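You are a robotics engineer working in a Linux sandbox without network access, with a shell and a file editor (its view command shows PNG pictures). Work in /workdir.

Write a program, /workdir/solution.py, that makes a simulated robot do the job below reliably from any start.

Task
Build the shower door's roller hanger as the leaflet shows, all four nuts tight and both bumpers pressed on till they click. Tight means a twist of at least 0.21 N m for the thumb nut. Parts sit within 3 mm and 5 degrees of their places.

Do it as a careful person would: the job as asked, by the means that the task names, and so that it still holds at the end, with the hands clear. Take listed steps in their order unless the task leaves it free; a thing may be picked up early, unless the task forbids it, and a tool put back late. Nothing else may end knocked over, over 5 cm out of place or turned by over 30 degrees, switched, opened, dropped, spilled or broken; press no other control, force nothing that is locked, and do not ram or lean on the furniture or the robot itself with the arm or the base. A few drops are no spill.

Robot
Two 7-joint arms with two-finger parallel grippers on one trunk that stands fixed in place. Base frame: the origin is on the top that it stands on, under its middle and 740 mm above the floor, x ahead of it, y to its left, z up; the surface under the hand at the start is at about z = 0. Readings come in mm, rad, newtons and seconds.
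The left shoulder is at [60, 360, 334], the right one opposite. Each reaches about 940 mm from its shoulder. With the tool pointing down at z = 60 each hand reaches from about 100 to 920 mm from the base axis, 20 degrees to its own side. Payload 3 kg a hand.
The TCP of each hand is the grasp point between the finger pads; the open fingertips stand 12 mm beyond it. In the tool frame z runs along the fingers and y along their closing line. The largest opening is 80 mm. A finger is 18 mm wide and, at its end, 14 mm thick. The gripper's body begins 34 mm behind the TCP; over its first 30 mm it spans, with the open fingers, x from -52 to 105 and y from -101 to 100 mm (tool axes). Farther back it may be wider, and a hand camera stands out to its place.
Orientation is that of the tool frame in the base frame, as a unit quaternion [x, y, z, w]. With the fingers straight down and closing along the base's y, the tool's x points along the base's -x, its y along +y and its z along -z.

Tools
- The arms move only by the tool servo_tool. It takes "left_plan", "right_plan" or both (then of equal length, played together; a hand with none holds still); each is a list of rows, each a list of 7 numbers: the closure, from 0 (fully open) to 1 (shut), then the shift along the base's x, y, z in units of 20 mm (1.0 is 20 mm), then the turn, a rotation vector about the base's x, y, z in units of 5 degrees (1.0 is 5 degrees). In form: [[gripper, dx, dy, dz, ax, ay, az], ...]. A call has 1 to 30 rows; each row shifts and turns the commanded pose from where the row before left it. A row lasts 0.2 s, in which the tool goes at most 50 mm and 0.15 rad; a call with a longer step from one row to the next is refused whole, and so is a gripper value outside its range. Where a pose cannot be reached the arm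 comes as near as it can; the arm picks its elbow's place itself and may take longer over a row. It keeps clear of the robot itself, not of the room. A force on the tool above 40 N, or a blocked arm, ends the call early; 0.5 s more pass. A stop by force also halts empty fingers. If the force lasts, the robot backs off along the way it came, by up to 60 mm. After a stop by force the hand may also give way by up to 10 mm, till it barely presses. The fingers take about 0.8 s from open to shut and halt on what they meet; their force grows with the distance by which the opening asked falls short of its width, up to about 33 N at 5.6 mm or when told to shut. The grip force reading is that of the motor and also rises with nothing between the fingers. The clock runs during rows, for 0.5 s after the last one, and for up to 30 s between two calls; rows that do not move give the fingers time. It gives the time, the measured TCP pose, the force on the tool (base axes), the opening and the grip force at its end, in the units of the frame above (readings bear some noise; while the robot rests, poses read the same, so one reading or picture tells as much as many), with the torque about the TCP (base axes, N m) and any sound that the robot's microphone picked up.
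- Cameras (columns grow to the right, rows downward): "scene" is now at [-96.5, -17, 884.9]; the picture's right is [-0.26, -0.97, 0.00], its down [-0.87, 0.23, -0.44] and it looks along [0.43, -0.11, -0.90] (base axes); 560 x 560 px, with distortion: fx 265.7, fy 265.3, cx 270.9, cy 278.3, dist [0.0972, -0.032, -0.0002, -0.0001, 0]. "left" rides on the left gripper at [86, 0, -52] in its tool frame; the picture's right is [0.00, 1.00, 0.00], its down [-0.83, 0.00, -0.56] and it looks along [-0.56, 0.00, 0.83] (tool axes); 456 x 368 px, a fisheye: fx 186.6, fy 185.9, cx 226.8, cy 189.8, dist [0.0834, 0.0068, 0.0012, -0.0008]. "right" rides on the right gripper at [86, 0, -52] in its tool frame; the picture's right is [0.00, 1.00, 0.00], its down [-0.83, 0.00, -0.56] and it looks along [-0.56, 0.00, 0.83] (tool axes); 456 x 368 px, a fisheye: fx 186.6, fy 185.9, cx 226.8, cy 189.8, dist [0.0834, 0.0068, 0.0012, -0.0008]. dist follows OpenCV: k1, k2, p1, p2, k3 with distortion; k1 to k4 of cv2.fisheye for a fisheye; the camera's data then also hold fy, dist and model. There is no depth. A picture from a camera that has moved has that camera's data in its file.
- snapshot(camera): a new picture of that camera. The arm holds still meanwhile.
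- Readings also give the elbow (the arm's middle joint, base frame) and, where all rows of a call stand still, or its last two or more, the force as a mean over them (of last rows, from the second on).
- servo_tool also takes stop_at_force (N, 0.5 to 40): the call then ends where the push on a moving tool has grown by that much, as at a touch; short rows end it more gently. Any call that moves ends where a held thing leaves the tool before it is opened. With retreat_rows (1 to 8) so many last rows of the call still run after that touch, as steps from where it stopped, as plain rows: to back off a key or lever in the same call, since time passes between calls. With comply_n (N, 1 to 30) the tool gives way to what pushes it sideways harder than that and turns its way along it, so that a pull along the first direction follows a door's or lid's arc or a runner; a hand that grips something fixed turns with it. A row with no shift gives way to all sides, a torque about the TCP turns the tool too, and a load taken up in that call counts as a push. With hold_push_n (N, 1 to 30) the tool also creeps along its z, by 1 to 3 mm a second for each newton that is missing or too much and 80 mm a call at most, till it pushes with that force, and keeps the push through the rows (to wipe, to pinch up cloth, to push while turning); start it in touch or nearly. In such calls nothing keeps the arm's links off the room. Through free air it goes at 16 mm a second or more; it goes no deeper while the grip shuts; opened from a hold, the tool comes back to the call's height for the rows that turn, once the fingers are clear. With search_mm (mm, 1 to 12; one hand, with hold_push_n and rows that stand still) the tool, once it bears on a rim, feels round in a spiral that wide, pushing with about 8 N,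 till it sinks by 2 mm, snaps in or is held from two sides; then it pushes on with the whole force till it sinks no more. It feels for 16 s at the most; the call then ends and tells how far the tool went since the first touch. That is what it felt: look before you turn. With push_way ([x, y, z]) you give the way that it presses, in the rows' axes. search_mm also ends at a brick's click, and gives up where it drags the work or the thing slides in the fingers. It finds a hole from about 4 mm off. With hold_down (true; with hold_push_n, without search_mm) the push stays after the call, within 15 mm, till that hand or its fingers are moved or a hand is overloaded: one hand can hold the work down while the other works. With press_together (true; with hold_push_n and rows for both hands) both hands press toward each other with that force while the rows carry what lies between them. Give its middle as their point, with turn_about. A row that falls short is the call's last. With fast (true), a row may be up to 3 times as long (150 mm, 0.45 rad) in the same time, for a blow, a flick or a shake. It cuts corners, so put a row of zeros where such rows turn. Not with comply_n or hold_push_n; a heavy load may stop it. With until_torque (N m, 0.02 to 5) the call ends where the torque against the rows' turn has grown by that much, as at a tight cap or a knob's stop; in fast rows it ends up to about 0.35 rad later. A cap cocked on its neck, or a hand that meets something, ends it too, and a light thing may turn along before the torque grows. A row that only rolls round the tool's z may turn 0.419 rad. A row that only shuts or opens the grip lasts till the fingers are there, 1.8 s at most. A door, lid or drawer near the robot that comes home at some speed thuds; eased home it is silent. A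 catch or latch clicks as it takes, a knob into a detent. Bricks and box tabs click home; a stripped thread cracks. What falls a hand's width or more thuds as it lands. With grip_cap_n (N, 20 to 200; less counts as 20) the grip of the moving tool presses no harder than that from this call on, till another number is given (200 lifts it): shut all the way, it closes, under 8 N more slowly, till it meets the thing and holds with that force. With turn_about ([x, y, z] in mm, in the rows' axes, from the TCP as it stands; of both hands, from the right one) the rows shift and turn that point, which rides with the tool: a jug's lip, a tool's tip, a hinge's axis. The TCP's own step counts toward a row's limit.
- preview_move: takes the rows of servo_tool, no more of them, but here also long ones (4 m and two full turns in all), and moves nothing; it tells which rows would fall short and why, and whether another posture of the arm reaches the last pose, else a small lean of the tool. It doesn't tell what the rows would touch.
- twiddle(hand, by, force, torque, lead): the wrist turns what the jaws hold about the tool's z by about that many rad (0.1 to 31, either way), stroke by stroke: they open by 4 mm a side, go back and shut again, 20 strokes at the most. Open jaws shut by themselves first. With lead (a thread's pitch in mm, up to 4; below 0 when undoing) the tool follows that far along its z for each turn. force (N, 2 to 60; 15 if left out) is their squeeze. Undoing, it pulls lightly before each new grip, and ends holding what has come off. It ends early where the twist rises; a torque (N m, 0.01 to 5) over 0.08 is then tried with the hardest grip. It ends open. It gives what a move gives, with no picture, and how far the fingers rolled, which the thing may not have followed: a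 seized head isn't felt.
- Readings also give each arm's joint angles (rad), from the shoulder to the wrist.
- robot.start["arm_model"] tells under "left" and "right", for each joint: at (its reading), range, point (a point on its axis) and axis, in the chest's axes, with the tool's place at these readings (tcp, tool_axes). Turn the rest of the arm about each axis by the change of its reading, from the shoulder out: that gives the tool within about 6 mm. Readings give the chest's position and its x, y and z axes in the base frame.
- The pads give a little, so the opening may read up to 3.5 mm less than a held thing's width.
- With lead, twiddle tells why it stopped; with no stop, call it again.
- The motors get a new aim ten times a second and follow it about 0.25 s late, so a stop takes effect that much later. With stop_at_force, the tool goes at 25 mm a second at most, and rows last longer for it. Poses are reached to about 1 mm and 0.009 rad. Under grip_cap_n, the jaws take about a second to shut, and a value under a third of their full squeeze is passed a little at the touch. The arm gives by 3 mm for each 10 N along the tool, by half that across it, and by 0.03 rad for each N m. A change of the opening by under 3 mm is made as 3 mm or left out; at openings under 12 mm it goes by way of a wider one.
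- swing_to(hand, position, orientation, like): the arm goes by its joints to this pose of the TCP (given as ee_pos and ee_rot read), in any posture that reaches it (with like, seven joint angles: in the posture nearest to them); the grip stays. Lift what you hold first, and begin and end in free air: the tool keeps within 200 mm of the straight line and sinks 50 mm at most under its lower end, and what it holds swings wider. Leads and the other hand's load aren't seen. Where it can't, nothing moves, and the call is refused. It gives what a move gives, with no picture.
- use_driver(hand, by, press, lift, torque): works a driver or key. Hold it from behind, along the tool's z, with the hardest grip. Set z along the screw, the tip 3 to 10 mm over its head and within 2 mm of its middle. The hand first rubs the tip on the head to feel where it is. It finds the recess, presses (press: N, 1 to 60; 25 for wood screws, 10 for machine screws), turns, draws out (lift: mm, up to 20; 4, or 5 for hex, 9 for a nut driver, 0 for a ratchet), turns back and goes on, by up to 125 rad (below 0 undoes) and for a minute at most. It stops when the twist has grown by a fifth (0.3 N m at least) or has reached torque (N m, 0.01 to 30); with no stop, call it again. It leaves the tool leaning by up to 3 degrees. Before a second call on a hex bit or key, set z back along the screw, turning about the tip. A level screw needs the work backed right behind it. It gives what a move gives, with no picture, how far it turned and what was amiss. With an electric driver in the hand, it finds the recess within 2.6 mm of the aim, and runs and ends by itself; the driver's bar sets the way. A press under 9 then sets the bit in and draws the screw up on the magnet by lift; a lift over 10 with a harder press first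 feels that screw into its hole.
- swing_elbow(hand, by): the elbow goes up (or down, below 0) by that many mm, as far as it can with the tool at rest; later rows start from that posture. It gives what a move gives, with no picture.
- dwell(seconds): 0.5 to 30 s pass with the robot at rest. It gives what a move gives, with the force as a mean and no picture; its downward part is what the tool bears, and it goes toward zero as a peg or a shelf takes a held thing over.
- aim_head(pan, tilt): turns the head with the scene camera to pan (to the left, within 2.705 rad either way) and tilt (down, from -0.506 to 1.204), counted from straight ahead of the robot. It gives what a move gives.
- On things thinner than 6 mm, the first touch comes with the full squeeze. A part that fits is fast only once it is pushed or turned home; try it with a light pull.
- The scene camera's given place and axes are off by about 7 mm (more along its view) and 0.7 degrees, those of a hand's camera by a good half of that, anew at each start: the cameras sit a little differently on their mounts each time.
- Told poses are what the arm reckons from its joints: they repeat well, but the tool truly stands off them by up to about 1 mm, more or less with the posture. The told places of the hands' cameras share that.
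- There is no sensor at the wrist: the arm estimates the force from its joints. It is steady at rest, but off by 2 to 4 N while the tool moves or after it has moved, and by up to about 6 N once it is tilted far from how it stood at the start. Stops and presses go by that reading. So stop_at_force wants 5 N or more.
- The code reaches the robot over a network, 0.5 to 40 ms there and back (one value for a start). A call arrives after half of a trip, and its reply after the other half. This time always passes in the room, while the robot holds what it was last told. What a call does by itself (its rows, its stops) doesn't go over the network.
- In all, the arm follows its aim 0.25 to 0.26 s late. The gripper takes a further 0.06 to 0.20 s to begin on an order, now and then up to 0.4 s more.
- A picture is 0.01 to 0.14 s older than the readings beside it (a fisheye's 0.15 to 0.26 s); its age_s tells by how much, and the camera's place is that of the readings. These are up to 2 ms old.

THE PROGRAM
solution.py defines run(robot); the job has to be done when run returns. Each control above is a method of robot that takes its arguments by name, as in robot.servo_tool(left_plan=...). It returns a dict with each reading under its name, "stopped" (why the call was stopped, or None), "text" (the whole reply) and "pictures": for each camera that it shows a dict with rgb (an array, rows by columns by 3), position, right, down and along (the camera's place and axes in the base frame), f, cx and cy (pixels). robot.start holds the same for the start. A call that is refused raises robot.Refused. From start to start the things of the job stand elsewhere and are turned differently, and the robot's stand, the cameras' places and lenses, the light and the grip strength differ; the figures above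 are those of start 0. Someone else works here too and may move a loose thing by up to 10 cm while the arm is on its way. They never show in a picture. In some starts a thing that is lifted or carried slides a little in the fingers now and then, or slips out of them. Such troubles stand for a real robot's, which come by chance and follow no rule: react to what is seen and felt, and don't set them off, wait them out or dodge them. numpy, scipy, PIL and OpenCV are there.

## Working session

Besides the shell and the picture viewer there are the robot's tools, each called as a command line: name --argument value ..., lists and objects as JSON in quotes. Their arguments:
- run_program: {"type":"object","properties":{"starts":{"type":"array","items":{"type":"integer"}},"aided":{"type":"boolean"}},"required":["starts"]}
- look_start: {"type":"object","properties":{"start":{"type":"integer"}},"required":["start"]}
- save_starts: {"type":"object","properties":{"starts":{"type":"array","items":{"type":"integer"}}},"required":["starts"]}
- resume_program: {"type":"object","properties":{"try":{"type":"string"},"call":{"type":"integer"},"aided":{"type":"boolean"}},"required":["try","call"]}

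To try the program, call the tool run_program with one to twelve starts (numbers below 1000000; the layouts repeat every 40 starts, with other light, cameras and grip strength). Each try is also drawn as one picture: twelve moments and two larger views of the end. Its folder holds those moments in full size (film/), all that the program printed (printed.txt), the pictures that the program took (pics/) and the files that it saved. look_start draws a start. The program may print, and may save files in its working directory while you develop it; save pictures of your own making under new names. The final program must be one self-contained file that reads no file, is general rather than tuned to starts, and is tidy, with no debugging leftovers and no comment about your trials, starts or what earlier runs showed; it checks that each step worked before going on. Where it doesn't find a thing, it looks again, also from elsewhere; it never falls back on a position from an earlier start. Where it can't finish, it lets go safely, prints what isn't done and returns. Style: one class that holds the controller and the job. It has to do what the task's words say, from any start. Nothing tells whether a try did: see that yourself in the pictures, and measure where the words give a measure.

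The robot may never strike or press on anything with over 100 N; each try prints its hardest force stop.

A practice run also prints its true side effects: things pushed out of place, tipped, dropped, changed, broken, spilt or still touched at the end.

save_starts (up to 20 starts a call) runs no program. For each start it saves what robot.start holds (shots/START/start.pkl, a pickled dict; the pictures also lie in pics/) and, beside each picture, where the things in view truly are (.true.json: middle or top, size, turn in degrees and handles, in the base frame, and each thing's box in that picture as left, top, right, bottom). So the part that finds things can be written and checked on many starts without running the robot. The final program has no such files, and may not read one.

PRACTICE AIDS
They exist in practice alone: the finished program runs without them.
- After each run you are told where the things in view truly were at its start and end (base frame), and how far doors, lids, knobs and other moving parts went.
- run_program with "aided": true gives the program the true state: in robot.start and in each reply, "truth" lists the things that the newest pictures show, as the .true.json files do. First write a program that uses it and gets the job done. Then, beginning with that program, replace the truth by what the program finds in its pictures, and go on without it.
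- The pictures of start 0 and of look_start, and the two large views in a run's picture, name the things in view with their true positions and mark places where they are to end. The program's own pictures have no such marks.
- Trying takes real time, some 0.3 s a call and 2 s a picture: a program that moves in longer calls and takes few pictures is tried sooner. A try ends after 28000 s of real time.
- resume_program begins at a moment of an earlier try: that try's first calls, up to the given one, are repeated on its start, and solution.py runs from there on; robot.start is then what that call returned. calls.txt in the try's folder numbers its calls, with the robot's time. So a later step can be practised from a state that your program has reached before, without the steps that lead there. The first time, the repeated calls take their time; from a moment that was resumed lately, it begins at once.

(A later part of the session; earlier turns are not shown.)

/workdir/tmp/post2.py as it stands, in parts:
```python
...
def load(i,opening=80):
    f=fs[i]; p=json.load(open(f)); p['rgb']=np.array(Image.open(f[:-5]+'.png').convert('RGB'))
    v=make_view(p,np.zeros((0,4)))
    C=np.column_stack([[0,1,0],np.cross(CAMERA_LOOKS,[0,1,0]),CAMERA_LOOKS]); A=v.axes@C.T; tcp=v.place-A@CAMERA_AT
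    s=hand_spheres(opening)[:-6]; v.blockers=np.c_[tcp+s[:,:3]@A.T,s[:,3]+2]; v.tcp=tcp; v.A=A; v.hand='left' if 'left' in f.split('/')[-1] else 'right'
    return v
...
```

```bash
cd /workdir; cat src/e0_handle.py
```

```text
    # ------------------------------------------------------------------ taking and moving parts

    def carried(self):
        """The held part in the base frame."""
        held = self.held
        axes = self.axes(held.hand)
        return make_thing(held.kind, self.pose(held.hand)[:3] + axes @ held.place, axes @ held.axes)

    def grip_poses(self, hand, thing, yaws, leans):
        """Poses that take the part between the pads; a lying bush is taken past its flange."""
        kind = thing.kind
        poses = self.poses_at(hand, thing.place, yaws, leans)
        bottom = thing.place[2] - half_height(kind, thing.axes)
        if thing.askew:
            prisms = self.obstacles()
            floor = prisms[beneath(thing, prisms), -1].max(initial=max(bottom - 1.5, 0))
            poses[:, 2] = np.maximum(poses[:, 2], floor + lowest_tcp(poses[:, 4]))
            return poses
        if kind.one_way and not standing(thing):
            poses[across(thing, poses), :3] += (8 if kind is BUSH else -2) * thing.axes[:, 2]
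        height = np.where(poses[:, 4] == 0, kind.grip, 0.6 * kind.height) if standing(thing) else kind.radius
        lowest = lowest_tcp(poses[:, 4]) + (3 if kind is BUSH and upright(thing) else -1.7 * (bottom > 10))
        poses[:, 2] = bottom + np.maximum(height, lowest)
        return poses

    def grips(self, hands, thing, leans, straits=False):
        """Ways to grip the part. In straits: any yaw, a narrower opening, by the fingertips or off a strip's middle."""
        kind = thing.kind
        step = 180 if kind.length else 7.5 if straits else 15 if standing(thing) or thing.askew else 180
        opening = widest(thing) + 8 if straits else min(widest(thing), 2 * kind.radius) + 16
        offsets = (0,) if not straits else (0, 15, -15, 30, -30) if kind.length else (0, 4, 8)
        rises = (0, 2.5, 5) if straits and thing.askew else (0,)
        options = []
        for hand in hands:
            square = self.grip_poses(hand, thing, yaw_of(thing) + np.arange(0, 360, step) * DEG, leans)
            for off, rise in product(offsets, rises):
                poses = shifted(square, off * (thing.axes[:, 0] if kind.length else hand_side(square)) + rise * UP)
                extra = 0.2 * np.abs(poses[:, 3] - self.pose(hand)[3]) + 0.5 * abs(off) + 3 * rise
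                extra += self.lean_cost(thing, poses)
                options += self.options(hand, np.stack([backed(poses, LOOK_BACK), poses], 1), opening,
                                        self.obstacles(around=thing), extra, 8.0 * straits, thing)
        return options

    @staticmethod
    def lean_cost(thing, poses):
        """Parts are best taken from above, unless a lean leaves the wrist room to tip one over that is not upright."""
        from_above, square = 2 * np.abs(poses[:, 4]), across(thing, poses)
        if upright(thing) or thing.askew:
            return from_above + 3 * ~square
        down, up = poses[:, 4] - LEANS[0], LEANS[-1] - poses[:, 4]
        if sided(thing.kind) and not standing(thing):
            toward_top = -tool_axes(poses)[..., 1] @ np.cross(thing.axes[:, 2], UP)
            short = np.arccos(thing.axes[2, 2]) - np.where(toward_top > 0, down, up)
        else:
            short = TAU / 4 - np.maximum(down, up)
        enough = short < steady_within(thing.kind, standing(thing)) - DEG
        return np.where(square & enough, 6 * short, 20 + from_above + 3 * ~square)

    def drags(self, thing):
        """Ways to draw the part toward a leaning hand, with the shut fingertips on its top."""
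        top, options = np.r_[thing.place[:2], prism_of(thing)[-1]], []
        for hand in HANDS:
            poses = self.poses_at(hand, top, np.arange(48) * 7.5 * DEG, STEEP_LEANS)
            poses = shifted(by_fingertips(poses), 0.3 * thing.kind.width * standing(thing) * hand_side(poses))
            moves = np.stack([backed(poses, LOOK_BACK), poses, shifted(poses, 45 * hand_side(poses))], 1)
            options += self.options(hand, moves, 0, self.obstacles(around=thing), daring=8.0, thing=thing)
        return options

    def seat_options(self, hand, seat, lean, without=None):
        """Ways to bring a part over its seat and down, best with the plate's near end in view and room to turn."""
        kind, goal = seat.kind, self.seated(seat)
        poses = self.grip_poses(hand, goal, yaw_of(goal) + np.arange(0, 360, 180 if kind.length else 15) * DEG, [lean])
        moves = np.stack([shifted(poses, UP * (TRAVEL_Z - poses[:, 2:3])), poses], 1)
        hides_end = np.maximum(np.sin(poses[:, 3] - self.plate[3]) * np.sign(seat.middle[1]) - 0.3, 0)
        options = self.options(hand, moves, kind.width + 10, self.obstacles(goal, without),
                               5 * hides_end + 0.2 * np.abs(poses[:, 3] - self.pose(hand)[3]))
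        yaws = np.array([option.stops[1, 3] for option in options])
        for option in options if kind is NUT else ():
            option.cost -= 0.7 * np.sum(np.abs(yaws - option.stops[1, 3]) < 0.85)
        return options

    def choose_hands(self, seat):
        """Settles which hands are to serve the seat and with what lean. A nut needs an upright hand, free to turn."""
        for lean in [0.0] if seat.kind is NUT else sorted(LEANS[1:-2], key=abs):
            room = {hand: len(self.seat_options(hand, seat, lean, without=seat.kind)) for hand in HANDS}
            needed = min(max(room.values()), 12 if seat.kind is NUT else 1 if seat.kind.length else 2)
            if needed:
                self.seat_hands, self.seat_lean = [hand for hand in HANDS if room[hand] >= needed], lean
                return
        raise Mishap(f"no hand reaches the seat of the {seat.name}")

    def plans_to_take(self, things):
        """Lists of options, from the handiest on. A part that has fallen on the plate comes first."""
        on_plate = [thing for thing in things if prism_distance(thing.place * [1, 1, 0], self.plate_prism())[0] < 0]
        for group in (on_plate, things):
            yield [grip for thing in filter(upright, group)
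                   for grip in self.grips(self.seat_hands, thing, [self.seat_lean])]
            yield [grip for thing in group for grip in self.grips(HANDS, thing, LEANS)]
            yield [grip for thing in group for grip in self.grips(HANDS, thing, np.union1d(LEANS, STEEP_LEANS), True)]
        yield [drag for thing in things for drag in self.drags(thing)]

    def find(self, kind):
        """The loose parts of this kind. Looks round for one that was lost, and searches the table if none is known;
        the longer that takes, the fainter a sighting will do."""
        centre = self.last_seen.get(kind.name, self.plate[:3])
        if kind.name in self.last_seen and self.missing(kind):
            self.inspect(kind, centre)
        for height, least in ((230, 0.29), (290, 0.24), (190, 0.17)):
            for place in (self.plate[:3], centre):
                if kind.name in self.astray and not self.loose(kind):
                    self.inspect(kind, place, least)
            for hand in sorted(HANDS, key=self.parked):
                self.survey(hand, centre, lambda: self.loose(kind), height)
            if self.loose(kind):
                return self.loose(kind)
            self.astray.add(kind.name)
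        raise Mishap(f"no {kind.name} is to be seen")

    def pick(self, kind):
        """Grips a part of this kind, after a close look at it, and lifts it."""
        for _ in range(8):
            option = next(filter(None, map(self.approach, self.plans_to_take(self.find(kind)))), None)
            if option is None:
                self.things = [thing for thing in self.things if thing.kind is not kind]
                raise Mishap(f"no {kind.name} can be reached")
            hand, old = option.hand, option.thing
            thing = old if old.askew else self.seen_again(old, self.look(hand))
            if thing is None or np.linalg.norm(thing.place - old.place) > 8:
                self.things = [other for other in self.things if not self.overlap(other, old)]
                self.lose(kind, old.place)
                continue
            thing.axes, thing.sure_of_ends = self.surer_ends(thing, old)
            turn = 0.0 if standing(thing) and not kind.length else wrap(yaw_of(thing) - yaw_of(old), TAU / 2)
            if abs(turn) > 0.25 or thing.axes[:, 2] @ old.axes[:, 2] < 0.7:
                continue
            if option.opening:
                self.seize(hand, thing, option.stops[1] + np.r_[thing.place - old.place, turn, 0])
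                return self.lift(hand)
            self.drag(hand, thing, *shifted(option.stops[1:], thing.place - old.place))
        raise Mishap(f"the {kind.name} is not where it was seen")

    def lose(self, kind, place):
        """From now on a part of this kind may lie any way up; it is to be looked for round this place first."""
        self.astray.add(kind.name)
        self.last_seen[kind.name] = place

    def settle(self, hand, goal):
        """Brings the tool to the goal as closely as the arm can."""
        for _ in range(3):
            error = self.pose(hand) - goal
            if np.linalg.norm(error[:2]) < 0.3 and abs(error[2]) < 0.6 and np.abs(error[3:]).max() < 0.006:
                break
            self.move(hand, goal, still=1)

    def drag(self, hand, thing, start, end):
        self.move(hand, shifted(start, 8 * UP), step=20)
        depth = half_height(thing.kind, thing.axes) if thing.askew else 3
        self.glide(hand, shifted(start, -depth * UP), step=2, stop_at_force=6)
        pressing = shifted(self.pose(hand), -1.5 * UP)
        self.glide(hand, pressing, shifted(pressing, end[:3] - start[:3]), step=5)
        self.move(hand, shifted(self.pose(hand), 8 * UP), backed(end, LOOK_BACK), step=15)
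        self.things = [other for other in self.things if other is not thing]
        self.lose(thing.kind, thing.place)
        self.update_map(self.look(hand))

    def seize(self, hand, thing, pose):
        kind = thing.kind
        square = across(thing, pose)
        least = max((kind.width if square and not thing.askew else min(kind.width, kind.height)) - 5, 1)
        self.move(hand, backed(pose, 28), step=20)
        self.settle(hand, backed(pose, 28))
        for _ in range(2):
            if not self.glide(hand, pose, step=4, stop_at_force=8)["stopped"]:
                break
        self.things = [other for other in self.things if other is not thing]
        if np.linalg.norm(self.pose(hand)[:3] - pose[:3]) > 3:
            self.tried[hand].append((pose, 5.0))
            self.lose(kind, thing.place)
            raise Mishap(f"the fingers do not get down round the {kind.name}")
        self.grip(hand, 0)
        if not least < self.opening(hand) < max(widest(thing), kind.width) + 2:
            self.lose(kind, thing.place)
            raise Mishap(f"the fingers did not close on the {kind.name}")
        if kind is NUT:
            self.laid_nuts = [laid for laid in self.laid_nuts if np.linalg.norm(thing.place - laid.place) > 40]
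        place = (thing.place - self.pose(hand)[:3]) @ self.axes(hand) * [1, 0, 1]
        axes = self.axes(hand).T @ thing.axes
        self.held = SimpleNamespace(kind=kind, hand=hand, place=place, least=least, doubtful=thing.askew,
                                    axes=tipped(np.arctan2(axes[0, 2], axes[2, 2])) if square else axes)

    def lift(self, hand):
        clear = shifted(self.pose(hand), 14 * UP)
        self.move(hand, clear, raised(clear, TRAVEL_Z), step=20)

    def check_hold(self, view):
        """Measures how far the part has slid down between the fingers, and makes sure that it has not tipped."""
        part, axes = self.carried(), self.axes(self.held.hand)
        slides = np.arange(0, 10.1, 0.5)
        scores = edge_match(view, part.kind, part.place - slides[:, None] * UP, part.axes)
        slide = slides[scores.argmax()]
        if slide > 1 and scores.max() > max(scores[0] + 0.06, 0.27):
            self.held.place = self.held.place - slide * UP @ axes
            part = self.carried()
        straight, best = (home_in(view, part.kind, part.place, part.axes, axes.T[::2], 4, axes[:, 1], angles)
                          for angles in ([0.0], np.arange(-45, 46, 5) * DEG))
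        if best.score > max(straight.score + 0.18, 0.4):
            self.held.axes, self.held.doubtful = axes.T @ best.axes, True
            raise Mishap(f"the {part.kind.name} has tipped between the fingers")

    def held_tilt(self, leans):
        """The angle between the held part's bore and the vertical, for each of these leans."""
        upward = tool_axes(np.c_[np.zeros((len(leans), 4)), leans])[:, 2] @ self.held.axes[:, 2]
        return np.arccos(np.clip(upward if sided(self.held.kind) else np.abs(upward), -1, 1))

    def room_round(self, thing):
        """The gap between the part's outline and all else; none where the table was not seen to be bare."""
        line = spheres_of(thing)[:, :3] * [1, 1, 0]
        known = set(map(tuple, np.round(line / 40) * 40)) <= self.bare_spots
        gap = min(prism_distance(line, self.obstacles()).min(), self.room_distance(line).min() - 30)
        return known * gap - thing.kind.radius

    def free_spots(self, hand):
        """Bare places on the table before the robot with room round them, the handiest first."""
        spots = np.array([spot for spot in self.bare_spots if spot[0] > self.shoulder(hand)[0]])
        room = np.minimum.reduce([prism_distance(spots, self.obstacles()).min(1), self.room_distance(spots) - 50,
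                                  self.body_distance(spots) - 70])

        def strain(arm):
            return np.maximum(np.abs(np.linalg.norm((spots - self.shoulder(arm))[:, :2], axis=1) - 470) - 120, 0)

        costs = (np.maximum(80 - room, 0) + strain(hand) / 2 + np.min([strain(arm) for arm in self.seat_hands], 0)
                 + np.linalg.norm(spots - self.pose(hand)[:3], axis=1) / 20
                 + np.linalg.norm(spots - self.plate[:3], axis=1) / 15)
        return spots[room > 30][np.argsort(costs[room > 30])]

    def resting_options(self, spot):
        """Ways to set the held part down here: upright if the wrist can tip it so far, else on its side or top."""
        held, options = self.held, []
        leans = np.linspace(LEANS[0], LEANS[-1], 42)
        for quarters in range(1 if held.kind.length else 3 if sided(held.kind) else 2):
            misses = np.abs(self.held_tilt(leans) - quarters * TAU / 4)
            best = np.argmin(misses + 0.05 * np.abs(leans))
            steady = misses[best] < steady_within(held.kind, quarters == 1)
            if steady or held.doubtful:
                poses = self.poses_at(held.hand, spot, np.arange(12) * 30 * DEG, [leans[best]])
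                axes = tool_axes(poses)
                poses = shifted(poses, UP * half_height(held.kind, axes @ held.axes)[:, None] - axes @ held.place)
                poses[:, 2] = np.maximum(poses[:, 2], lowest_tcp(poses[:, 4]))
                extra = 30 * quarters + 90 * (not steady) + 0.2 * np.abs(poses[:, 3] - self.pose(held.hand)[3])
                options += self.options(held.hand, np.stack([shifted(poses, 45 * UP), poses], 1),
                                        self.opening(held.hand) + 16, self.obstacles(), extra)
        for option in options:
            axes = tool_axes(option.stops[1]) @ held.axes
            option.thing = make_thing(held.kind, spot + UP * half_height(held.kind, axes), axes)
        return [option for option in options if self.room_round(option.thing) > 16]

    def handy_resting_options(self):
        """Ways to set the held part down, weighed by how well it can be taken from there for its seat or to tip it."""
        options = []
        usable = filter(None, map(self.resting_options, self.free_spots(self.held.hand)))
        for rank, options_there in enumerate(islice(usable, 14)):
            for option in options_there:
                option.cost += 0.2 * rank
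                options.append(option)
        weighed, good = [], 0
        for option in sorted(options, key=lambda option: option.cost):
            hands, leans = (self.seat_hands, [self.seat_lean]) if upright(option.thing) else (HANDS, STEEP_LEANS[:-1])
            again = np.mean(sorted([grip.cost for grip in self.grips(hands, option.thing, leans)] + [25, 25])[:2])
            option.cost += again
            weighed.append(option)
            good += again < 10
            if good == 6 or len(weighed) == 80:
                break
        return weighed

    def set_down(self):
        """Puts the held part on a free spot where it is easy to take again."""
        hand, kind = self.held.hand, self.held.kind
        for _ in range(4):
            option = self.approach(self.handy_resting_options())
            if option is None:
                break
            view = self.look(hand)
            view.blockers = np.vstack([view.blockers, spheres_of(self.carried())])
            self.update_map(view)
            if self.room_round(option.thing) < 12:
                continue
            self.move(hand, shifted(option.stops[1], 16 * UP), step=20)
            self.glide(hand, option.stops[1], step=3, stop_at_force=6)
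            on_edge = self.opening(hand) < kind.width - 10 and kind.height < kind.width / 4
            self.release(16)
            if on_edge:
                self.topple(hand, kind)
            self.move(hand, backed(self.pose(hand), LOOK_BACK), step=15)
            self.lose(kind, option.thing.place)
            if kind is NUT:
                option.thing.sure_of_ends = 1.0
                self.laid_nuts.append(option.thing)
            self.update_map(self.look(hand))
            return
        raise Mishap(f"there is no free spot for the {kind.name}")

    def topple(self, hand, kind):
        """Pushes over the flat part that stands on its edge between the open fingers."""
        high = self.pose(hand)
        high[2] = 0.65 * kind.width + lowest_tcp(high[4])
        self.glide(hand, high, shifted(high, (8 + kind.width / 2) * tool_axes(high)[:, 1]), step=5, stop_at_force=10)

    def release(self, wider):
        hand, self.held = self.held.hand, None
        self.grip(hand, self.opening(hand) + wider)

    def take(self, kind):
        """Gets a part into a hand as its seat needs it; first sets it down elsewhere, or tips it over, if need be."""
        for _ in range(6):
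            if not self.held:
                self.pick(kind)
            straight = self.held_tilt([self.seat_lean])[0] < 3 * DEG and not self.held.doubtful
            if straight and self.held.hand in self.seat_hands:
                return
            self.set_down()
        raise Mishap(f"the {kind.name} cannot be taken upright")
```

```bash
cd /workdir; cat src/f0_job.py; cat runs/038_start203/printed.txt; sed -n 185,250p runs/038_start203/calls.txt
```

```text
    # ------------------------------------------------------------------ the job

    def over_seat(self, seat, pose):
        """The pose, corrected so that the held part is just where it is to sit."""
        goal = self.seated(seat)
        pose = np.array(pose)
        if seat.kind.length:
            pose[3] += wrap(yaw_of(goal) - pose[3], TAU / 2)
        pose[:3] = goal.place - tool_axes(pose) @ self.held.place
        return pose

    def face_seat(self, seat, hands):
        """Brings a hand over the seat and measures the plate from there, or else from higher up.
        Returns the option taken and the view."""
        just_found = False
        for _ in range(3):
            option = self.approach([way for hand in hands for way in self.seat_options(hand, seat, self.seat_lean)])
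            if option is None:
                raise Mishap(f"the hand does not get to the seat of the {seat.name}")
            view, expected = self.look(option.hand), self.seated(seat).place
            if self.held:
                self.check_hold(view)
            if not (self.measure_plate(view) or just_found):
                self.find_plate_again(option.hand)
                just_found = True
            elif np.linalg.norm(self.seated(seat).place - expected) < 8:
                return option, view
        raise Mishap("the hanger plate is not where it was seen")

    def lower(self, seat, pose, tries):
        """Lowers the held part over its stud and returns the pose that let it on, or None. If it lands on the stud's
        end it was well off, if on the shoulder under the thread only a little: each try goes to where the stud most
        likely is after the tries before."""
        hand, kind = self.held.hand, seat.kind
        entered = seat.on_end - 2.2 if kind is NUT else 5 if kind is BUMPER else 8.5
        last = 1.5 if kind.length else 0.5
        offsets = np.mgrid[-3:3.1:0.2, -3:3.1:0.2, 0:1].reshape(3, -1).T
        apart = np.linalg.norm(offsets[:, None] - offsets, axis=-1)
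        slides_on, meets_end = np.interp(apart, [0.3, 0.9], [0.92, 0]), np.interp(apart, [0.9, 1.7], [0.04, 0.92])
        odds = np.exp(-np.sum((offsets - [0.2, 0, 0]) ** 2, 1) / 2)
        for _ in range(tries):
            best = np.argmax(slides_on @ odds)
            aim = shifted(pose, turned(pose[3]) @ offsets[best])
            self.glide(hand, shifted(aim, UP * (seat.on_end + 4)), step=15)
            self.settle(hand, shifted(aim, UP * (seat.on_end + 4)))
            self.glide(hand, shifted(aim, last * UP), step=3, stop_at_force=11 if kind is BUMPER else 6)
            height = self.pose(hand)[2] - pose[2]
            if kind is NUT and height < 3:
                self.reject_nut(self.held)
            if height < entered:
                if kind is not NUT and height > last + 1.5:
                    self.glide(hand, shifted(aim, last * UP), step=1.5, stop_at_force=10)
                return aim
            odds *= 1 - slides_on[best]
            if seat.on_end > THREAD + 5:
                odds *= meets_end[best] if height > seat.on_end - 6 else 1 - meets_end[best]
        self.lift(hand)
        return None

    def reject_nut(self, held):
        """Keeps hold of a nut that slides freely on its stud, so that it is lifted off and turned over."""
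        self.held, held.axes = held, held.axes @ UPSIDE_DOWN
        raise Mishap("the nut does not catch the thread, it is upside down")

    def push(self, hand, pose, force):
        """Pushes down toward this pose till the force has grown by so much; tells whether something clicked."""
        reply = self.glide(hand, shifted(pose, -force / 2.5 * UP), step=1.5, stop_at_force=force)
        return any(sound in reply["text"] for sound in ("snap", "click"))

    def press_home(self, hand, seat, pose):
        """Presses the bumper on in the grip and then, if it has not clicked, with the shut fingertips on its top."""
        if self.push(hand, pose, 25):
            return
        on_top = by_fingertips(np.r_[self.seated(seat).place + UP * BUMPER.height / 2, pose[3:]])
        self.grip(hand, BUMPER.width + 10)
        self.move(hand, shifted(pose, UP * (seat.on_end + 22)), shifted(on_top, UP * (seat.on_end + 6)), step=15)
        self.grip(hand, 0)
        if not self.push(hand, on_top, 34) and self.pose(hand)[2] - on_top[2] > 1:
            raise Mishap(f"the {seat.name} did not click")

    def turning_range(self, hand, pose, seat):
        """The widest span of yaws, round this pose's, through which the hand can turn over the seat."""
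        steps = np.arange(-28, 29)
        poses = pose + np.outer(0.2 * steps, [0, 0, 0, 1, 0])
        costs = self.costs(hand, poses[:, None], NUT.width + 8, self.obstacles(around=self.seated(seat)), daring=5.0)
        blocked = steps[np.isinf(costs) | (np.abs(poses[:, 3] - self.easy_yaw(hand, pose)) > 2.55)]
        low, high = blocked[blocked < 0].max(initial=-29) + 1, blocked[blocked > 0].min(initial=29) - 1
        if high - low < 4:
            raise Mishap(f"there is no room to turn the {seat.name}")
        return pose[3] + 0.2 * low, pose[3] + 0.2 * high

    def roll(self, hand, start, end):
        """Turns the tool about its own axis as from one pose to the other, and returns how far it turned."""
        before = self.pose(hand)[3]
        count = max(1, int(np.ceil(abs(end[3] - start[3]) / 0.4)))
        self.play(hand, self.rows_through(hand, np.linspace(start, end, count + 1)[1:], start))
        return abs(self.pose(hand)[3] - before)

    def screw_down(self, held, seat, pose):
        """Turns the nut clockwise in long strokes, following its thread, till it stands the twist of a tight nut."""
        hand = held.hand
        low, high = self.turning_range(hand, pose, seat)
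        too_high = pose[2] - (self.seated(seat).place[2] - NUT.height / 2 + NUT.grip)
        start, pose, turn = self.pose(hand)[2] - too_high, shifted(pose, -too_high * UP), 0.0
        due = max(start - pose[2], 0) / PITCH * TAU + 3
        spins_on_seat = start - pose[2] < 2.5

        def at(yaw, turn):
            return np.r_[pose[:2], max(start - turn * PITCH / TAU, pose[2]), yaw, pose[4]]

        def wind_to(yaw):
            """Turns the open fingers round the nut, keeping them centred on it."""
            now = self.pose(hand)[3]
            if np.linalg.norm(self.pose(hand)[:3] - at(now, turn)[:3]) > 2:
                self.settle(hand, at(now, turn))
            self.roll(hand, at(now, turn), at(yaw, turn))
            if np.linalg.norm(self.pose(hand)[:3] - at(yaw, turn)[:3]) > 1:
                self.settle(hand, at(yaw, turn))

        while turn < due + 20 and self.opening(hand) > NUT.width - 5:
            yaw = self.pose(hand)[3]
            stroke = min(max(due - turn, 2), max(yaw - low, 0))
            turn += max(self.roll(hand, at(yaw, turn), at(yaw - stroke, turn + stroke)), 0.1)
            self.grip(hand, NUT.width + 10)
            if turn > due - 0.2:
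                wind_to(np.clip(self.pose(hand)[3], min(low + 1.2, high), max(high - 0.5, low + 0.6)))
                reply = self.call("twiddle", hand=hand, by=0.6, force=60, torque=TIGHT, lead=PITCH)
                self.set_opening(hand, self.opening(hand))
                if "torque asked" in (reply["stopped"] or ""):
                    return
                spins_on_seat &= not reply["stopped"]
            wind_to(min(high, low + max(due - turn, 2)))
            self.grip(hand, 0)
        if spins_on_seat and self.opening(hand) > NUT.width - 5:
            self.reject_nut(held)
        raise Mishap(f"the {seat.name} does not tighten")

    def height_on_stud(self, seat, view):
        """How far above its seat the view shows the part on its stud, or None if it shows no such part there."""
        part = self.seated(seat)
        offsets = np.mgrid[-0.8:0.9:0.8, -0.8:0.9:0.8, -1:seat.on_end + 1:0.5].reshape(3, -1).T
        scores = edge_match(view, seat.kind, part.place + offsets, part.axes)
        scores -= (0.01 if seat.kind.length else 0.002) * offsets[:, 2]
        part.place = part.place + offsets[scores.argmax()]
        tint = tinted(colours_at(view, skin(part)), seat.kind).mean()
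        return offsets[scores.argmax(), 2] if scores.max() + 0.1 * tint > seat.least_match else None

    def fasten(self, seat, pose):
        """Takes the held part, which is on its stud, all the way home, lets go and makes sure that it sits there."""
        held, hand, self.held = self.held, self.held.hand, None
        if seat.kind is NUT:
            self.screw_down(held, seat, pose)
        elif seat.kind is BUMPER:
            self.press_home(hand, seat, pose)
        if 3 < self.opening(hand) < seat.kind.width + 5:
            self.grip(hand, seat.kind.width + 9)
        self.move(hand, shifted(self.pose(hand), UP * (TRAVEL_Z - self.pose(hand)[2])), step=20)
        view = self.look(hand)
        self.measure_plate(view)
        height = self.height_on_stud(seat, view)
        if height is None or height > SEEN_SEATED:
            raise Mishap(f"the {seat.name} is not seen in its seat")

    def resume(self, seat):
        """After a mishap the part may be on its stud already: finishes it if so, and tells whether it was."""
        for _ in range(2):
            option, view = self.face_seat(seat, self.seat_hands)
            height, part = self.height_on_stud(seat, view), self.seated(seat)
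            if height is None:
                continue
            if height > SEEN_SEATED or seat.kind in (NUT, BUMPER):
                pose = self.grip_poses(option.hand, part, option.stops[1, 3:4], [self.seat_lean])[0]
                part.place = part.place + UP * height
                self.seize(option.hand, part, shifted(pose, UP * height))
                if seat.kind not in (NUT, BUMPER):
                    self.glide(option.hand, shifted(pose, UP), step=1.5, stop_at_force=10)
                self.fasten(seat, pose)
            return True
        self.begun = None
        self.lose(seat.kind, self.seated(seat).place)
        return False

    def mount(self, seat):
        self.choose_hands(seat)
        if self.begun is seat and not self.held and self.resume(seat):
            return
        self.take(seat.kind)
        for tries in (7, 18):
            option, _ = self.face_seat(seat, [self.held.hand])
            self.begun = seat
            pose = self.lower(seat, self.over_seat(seat, option.stops[1]), tries)
            if pose is not None:
                return self.fasten(seat, pose)
        self.held.doubtful = True
        raise Mishap(f"the {seat.name} does not go on")

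    def recover(self):
        """After a mishap: opens the fingers that carry nothing and lifts the hands clear."""
        for hand in HANDS:
            if not (self.held and self.held.hand == hand) and self.opening(hand) < 60:
                self.grip(hand, self.opening(hand) + 10)
            if self.pose(hand)[2] < TRAVEL_Z - 5:
                self.lift(hand)

    def persist(self, step, *arguments):
        """Tries a step, and again after each mishap as long as that seems safe."""
        for hand in HANDS:
            self.tried[hand].clear()
        for attempt in range(14):
            try:
                if attempt:
                    self.recover()
                return step(*arguments)
            except (Mishap, self.robot.Refused) as mishap:
                print(f"Trouble: {mishap}.")
                if self.knocks > 4:
                    break
        raise Mishap("a step failed again and again")

    def withdraw(self):
        """Puts down what a hand still holds and takes both hands out of the way."""
        if self.held:
            hand = self.held.hand
            try:
                self.set_down()
            except Mishap:
                if self.held:
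                    self.glide(hand, self.pose(hand) * [1, 1, 0, 1, 1], step=5, stop_at_force=6)
                    self.release(12)
        self.recover()
        for hand in HANDS:
            self.park(hand)

    def build(self):
        try:
            for hand in HANDS:
                self.move(hand, raised(self.pose(hand), LEAFLET.top + 70))
            self.get_bearings()
            self.choose_park_poses()
            for hand in HANDS:
                self.persist(self.calibrate, hand)
                self.persist(self.survey, hand, self.plate[:3], self.all_found, 260, True)
            self.map_stands()
            for seat in SEATS:
                self.persist(self.mount, seat)
                self.done.append(seat)
            print("The roller hanger is built.")
        except (Mishap, self.robot.Refused) as mishap:
            print(f"Giving up: {mishap}. Not done: " + ", ".join(seat.name for seat in SEATS[len(self.done):]) + ".")
        if self.park_poses:
            try:
                self.withdraw()
            except (Mishap, self.robot.Refused) as mishap:
                print(f"The hands are not out of the way: {mishap}.")


Trouble: the right arm was stopped on its way.
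Trouble: the right arm was stopped on its way.
Trouble: the right arm was stopped on its way.
Trouble: the right arm was stopped on its way.
Trouble: the right arm was stopped on its way.
Giving up: a step failed again and again. Not done: left washer (axle stud), right washer (axle stud), left nut (axle stud), right nut (axle stud), gasket (clamp studs), left sleeve (clamp studs), right sleeve (clamp studs), clamp bar (clamp studs), left nut (clamp studs), right nut (clamp studs), left bumper, right bumper.
185 265.2 s servo_tool
186 267.1 s servo_tool
187 268.7 s servo_tool
188 270.3 s servo_tool
189 270.4 s preview_move
190 273.1 s servo_tool
191 274.1 s dwell
192 274.2 s snapshot
193 275.4 s servo_tool
194 276.4 s servo_tool
195 277.3 s servo_tool
196 278.2 s servo_tool
197 281.4 s servo_tool
198 282.3 s servo_tool
199 283.7 s servo_tool
200 284.7 s dwell
201 284.7 s snapshot
202 287.4 s preview_move
203 294.1 s servo_tool
204 296.6 s swing_to
205 300.9 s preview_move
206 307.3 s servo_tool
207 308.3 s servo_tool
208 309.4 s servo_tool
209 312.5 s preview_move
210 318.2 s servo_tool
211 322.4 s preview_move
212 329.0 s servo_tool
213 331.4 s servo_tool
214 332.3 s servo_tool
215 335.3 s preview_move
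216 341.9 s servo_tool
217 344.0 s servo_tool
218 348.0 s preview_move
219 354.6 s servo_tool
220 357.6 s servo_tool
221 358.6 s servo_tool
222 361.2 s preview_move
223 367.9 s servo_tool
224 370.9 s servo_tool
225 375.3 s preview_move
226 375.4 s preview_move
227 375.5 s preview_move
228 375.6 s preview_move
229 375.7 s preview_move
230 375.8 s preview_move
231 376.3 s preview_move
232 381.7 s servo_tool
233 382.8 s servo_tool
234 386.4 s preview_move
235 391.7 s servo_tool
236 395.9 s preview_move
237 402.5 s servo_tool
238 406.3 s servo_tool
239 407.3 s servo_tool
240 407.3 s preview_move
241 413.9 s servo_tool
242 418.0 s servo_tool
```

```bash
cd /workdir; ls runs/038_start203 runs/038_start203/film; ls runs/038_start203/pics | head -80; cat tmp/pics.py; cat tmp/post.py; cat runs/038_start203/*.txt | grep -v " s servo_tool\| s preview_move\| s dwell\| s snapshot" | head -60
```

```text
runs/038_start203:
calls.txt
film
film.png
pics
printed.txt
solution.py

runs/038_start203/film:
00_0s.png
01_27s.png
02_52s.png
03_86s.png
04_106s.png
05_132s.png
06_157s.png
07_200s.png
08_240s.png
09_297s.png
10_348s.png
11_418s.png
000_left.json
000_left.png
000_right.json
000_right.png
000_scene.json
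000_scene.png
009_left.json
009_left.png
014_left.json
014_left.png
019_left.json
019_left.png
023_left.json
023_left.png
028_left.json
028_left.png
033_left.json
033_left.png
038_left.json
038_left.png
044_left.json
044_left.png
051_left.json
051_left.png
057_left.json
057_left.png
067_right.json
067_right.png
072_right.json
072_right.png
077_right.json
077_right.png
081_right.json
081_right.png
094_right.json
094_right.png
114_right.json
114_right.png
118_right.json
118_right.png
131_right.json
131_right.png
153_right.json
153_right.png
160_left.json
160_left.png
172_left.json
172_left.png
182_left.json
182_left.png
190_right.json
190_right.png
203_right.json
203_right.png
209_right.json
209_right.png
213_right.json
213_right.png
222_right.json
222_right.png
232_right.json
232_right.png
import json,glob,numpy as np,sys,cv2
d=sys.argv[1]+'/'
snaps=[l.split() for l in open(d+'calls.txt') if 'snapshot' in l]
fs=sorted(glob.glob(d+'pics/*.json'),key=lambda f:int(f.split('/')[-1].split('_')[0]))[-len(snaps):]
if len(sys.argv)==2:
    for s,f in zip(snaps,fs):
        j=json.load(open(f)); print('#'+s[0],int(float(s[1])),f.split('/')[-1].split('_')[1][0].upper(),*np.round(j['position']).astype(int),end=' | ')
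else:
    T=[]
    for n in sys.argv[2:]:
        f=fs[[s[0] for s in snaps].index(n)]; im=cv2.imread(f[:-5]+'.png'); cv2.putText(im,n,(5,20),0,0.7,(0,255,255),2); T.append(im)
    while len(T)%3: T.append(0*T[0])
    cv2.imwrite('tmp/sheet.png',np.vstack([np.hstack(T[i:i+3]) for i in range(0,len(T),3)]))
import sys,json,glob,pickle,numpy as np
sys.path.insert(0,'/workdir')
from solution import *
from PIL import Image
np.set_printoptions(suppress=True,precision=2,linewidth=200)
d=sys.argv[1]+'/'
snaps=[l.split() for l in open(d+'calls.txt') if 'snapshot' in l]
fs=sorted(glob.glob(d+'pics/*.json'),key=lambda f:int(f.split('/')[-1].split('_')[0]))[-len(snaps):]
def load(i,opening=80):
    f=fs[i]; p=json.load(open(f)); p['rgb']=np.array(Image.open(f[:-5]+'.png').convert('RGB'))
    v=make_view(p,np.zeros((0,4)))
    C=np.column_stack([[0,1,0],np.cross(CAMERA_LOOKS,[0,1,0]),CAMERA_LOOKS]); A=v.axes@C.T; tcp=v.place-A@CAMERA_AT
    s=hand_spheres(opening)[:-6]; v.blockers=np.c_[tcp+s[:,:3]@A.T,s[:,3]+2]; v.tcp=tcp; v.A=A; v.hand='left' if 'left' in f.split('/')[-1] else 'right'
    return v
plate=np.array([float(x) for x in sys.argv[2].split(',')]); err={}
for h in HANDS:
    I=[i for i,f in enumerate(fs) if h in f.split('/')[-1]][:3]
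    pl,err[h]=fit_plate([load(i) for i in I],plate,np.zeros(7),(20,12,6,3,2),True); print(h,pl,err[h])
plate=pl
for i,s in enumerate(snaps):
    v=load(i,30)
    if abs(v.tcp[2]-90)<4 and v.A[2,2]<-0.99 and np.linalg.norm(v.tcp[:2]-plate[:2])<125:
        w=remounted(v,err[v.hand]); pl,_=fit_plate([w],plate,err[v.hand],(18,10,5,3,2))
        if pl is not None: plate=pl
        extra=''
        if len(sys.argv)>3 and s[0] in sys.argv[3:]:
            off=np.mgrid[-4:4.1:.5,-2:2.1:.5,-6:8:.5].reshape(3,-1).T; base=np.array([0,0,NUT.grip-NUT.height/2])
            sc=edge_match(w,NUT,v.tcp+(base+off)@v.A.T,np.eye(3)); extra=(off[sc.argmax()],sc.max().round(2))
        print(s[0],v.hand,None if pl is None else np.r_[pl[:3],pl[3]/DEG],'tcp on plate',(v.tcp-plate[:3])@turned(plate[3]),extra)
204 296.6 s swing_to
Trouble: the right arm was stopped on its way.
Trouble: the right arm was stopped on its way.
Trouble: the right arm was stopped on its way.
Trouble: the right arm was stopped on its way.
Trouble: the right arm was stopped on its way.
Giving up: a step failed again and again. Not done: left washer (axle stud), right washer (axle stud), left nut (axle stud), right nut (axle stud), gasket (clamp studs), left sleeve (clamp studs), right sleeve (clamp studs), clamp bar (clamp studs), left nut (clamp studs), right nut (clamp studs), left bumper, right bumper.
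```

View /workdir/runs/038_start203/film/09_297s.png

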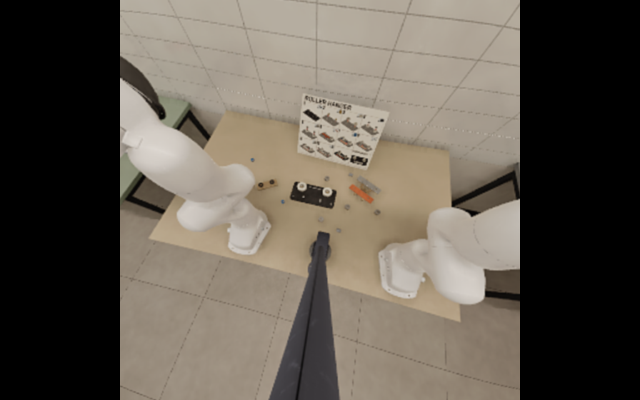

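View /workdir/runs/038_start203/film/10_348s.png

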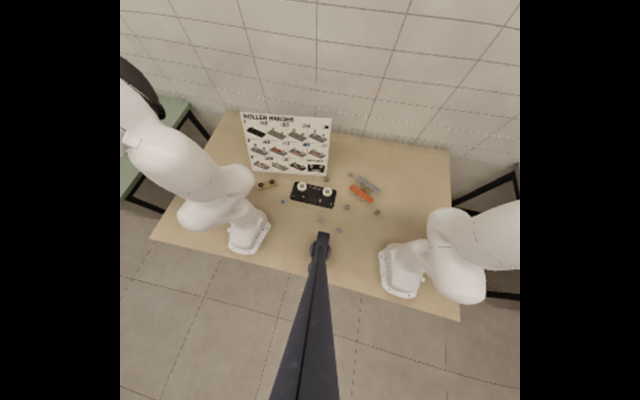

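```bash
cd /workdir; python3 tmp/pics.py runs/038_start203; echo; ls shots | head -50; python3 - <<'E'
import json,glob
for f in glob.glob('shots/3/*.true.json')+glob.glob('shots/3/pics/*.true.json'):
    print(f); 
    if 'scene' in f:
        for t in json.load(open(f)): print(t)
E
```

```text
#8 11 L 217 167 194 | #12 16 L 229 186 163 | #16 21 L 347 85 162 | #20 25 L 320 159 262 | #24 31 L 79 80 260 | #28 36 L 318 480 261 | #32 44 L 641 400 262 | #37 54 L 0 560 262 | #42 67 L -160 160 261 | #47 77 L 320 0 261 | #55 96 R 193 30 164 | #59 101 R 258 18 162 | #63 106 R 363 147 163 | #67 110 R 230 74 117 | #78 122 R 390 147 143 | #95 141 R 387 147 142 | #99 144 R 424 200 117 | #110 157 R 328 -53 142 | #130 182 R 328 -53 142 | #136 194 L 314 486 112 | #147 209 L 224 148 143 | #156 220 L 223 148 143 | #163 238 R 160 170 68 | #174 253 R 209 74 74 | #180 259 R 219 58 70 | #184 263 R 203 87 112 | #192 274 R 330 -52 143 | #201 284 R 330 -53 142 | 
0
1
10
11
12
13
14
15
16
17
18
19
2
20
21
22
23
24
25
26
27
28
29
3
30
31
32
33
34
35
36
37
38
39
4
5
6
7
8
9
shots/3/pics/000_scene.true.json
time_s
things
shots/3/pics/000_right.true.json
shots/3/pics/000_left.true.json
```

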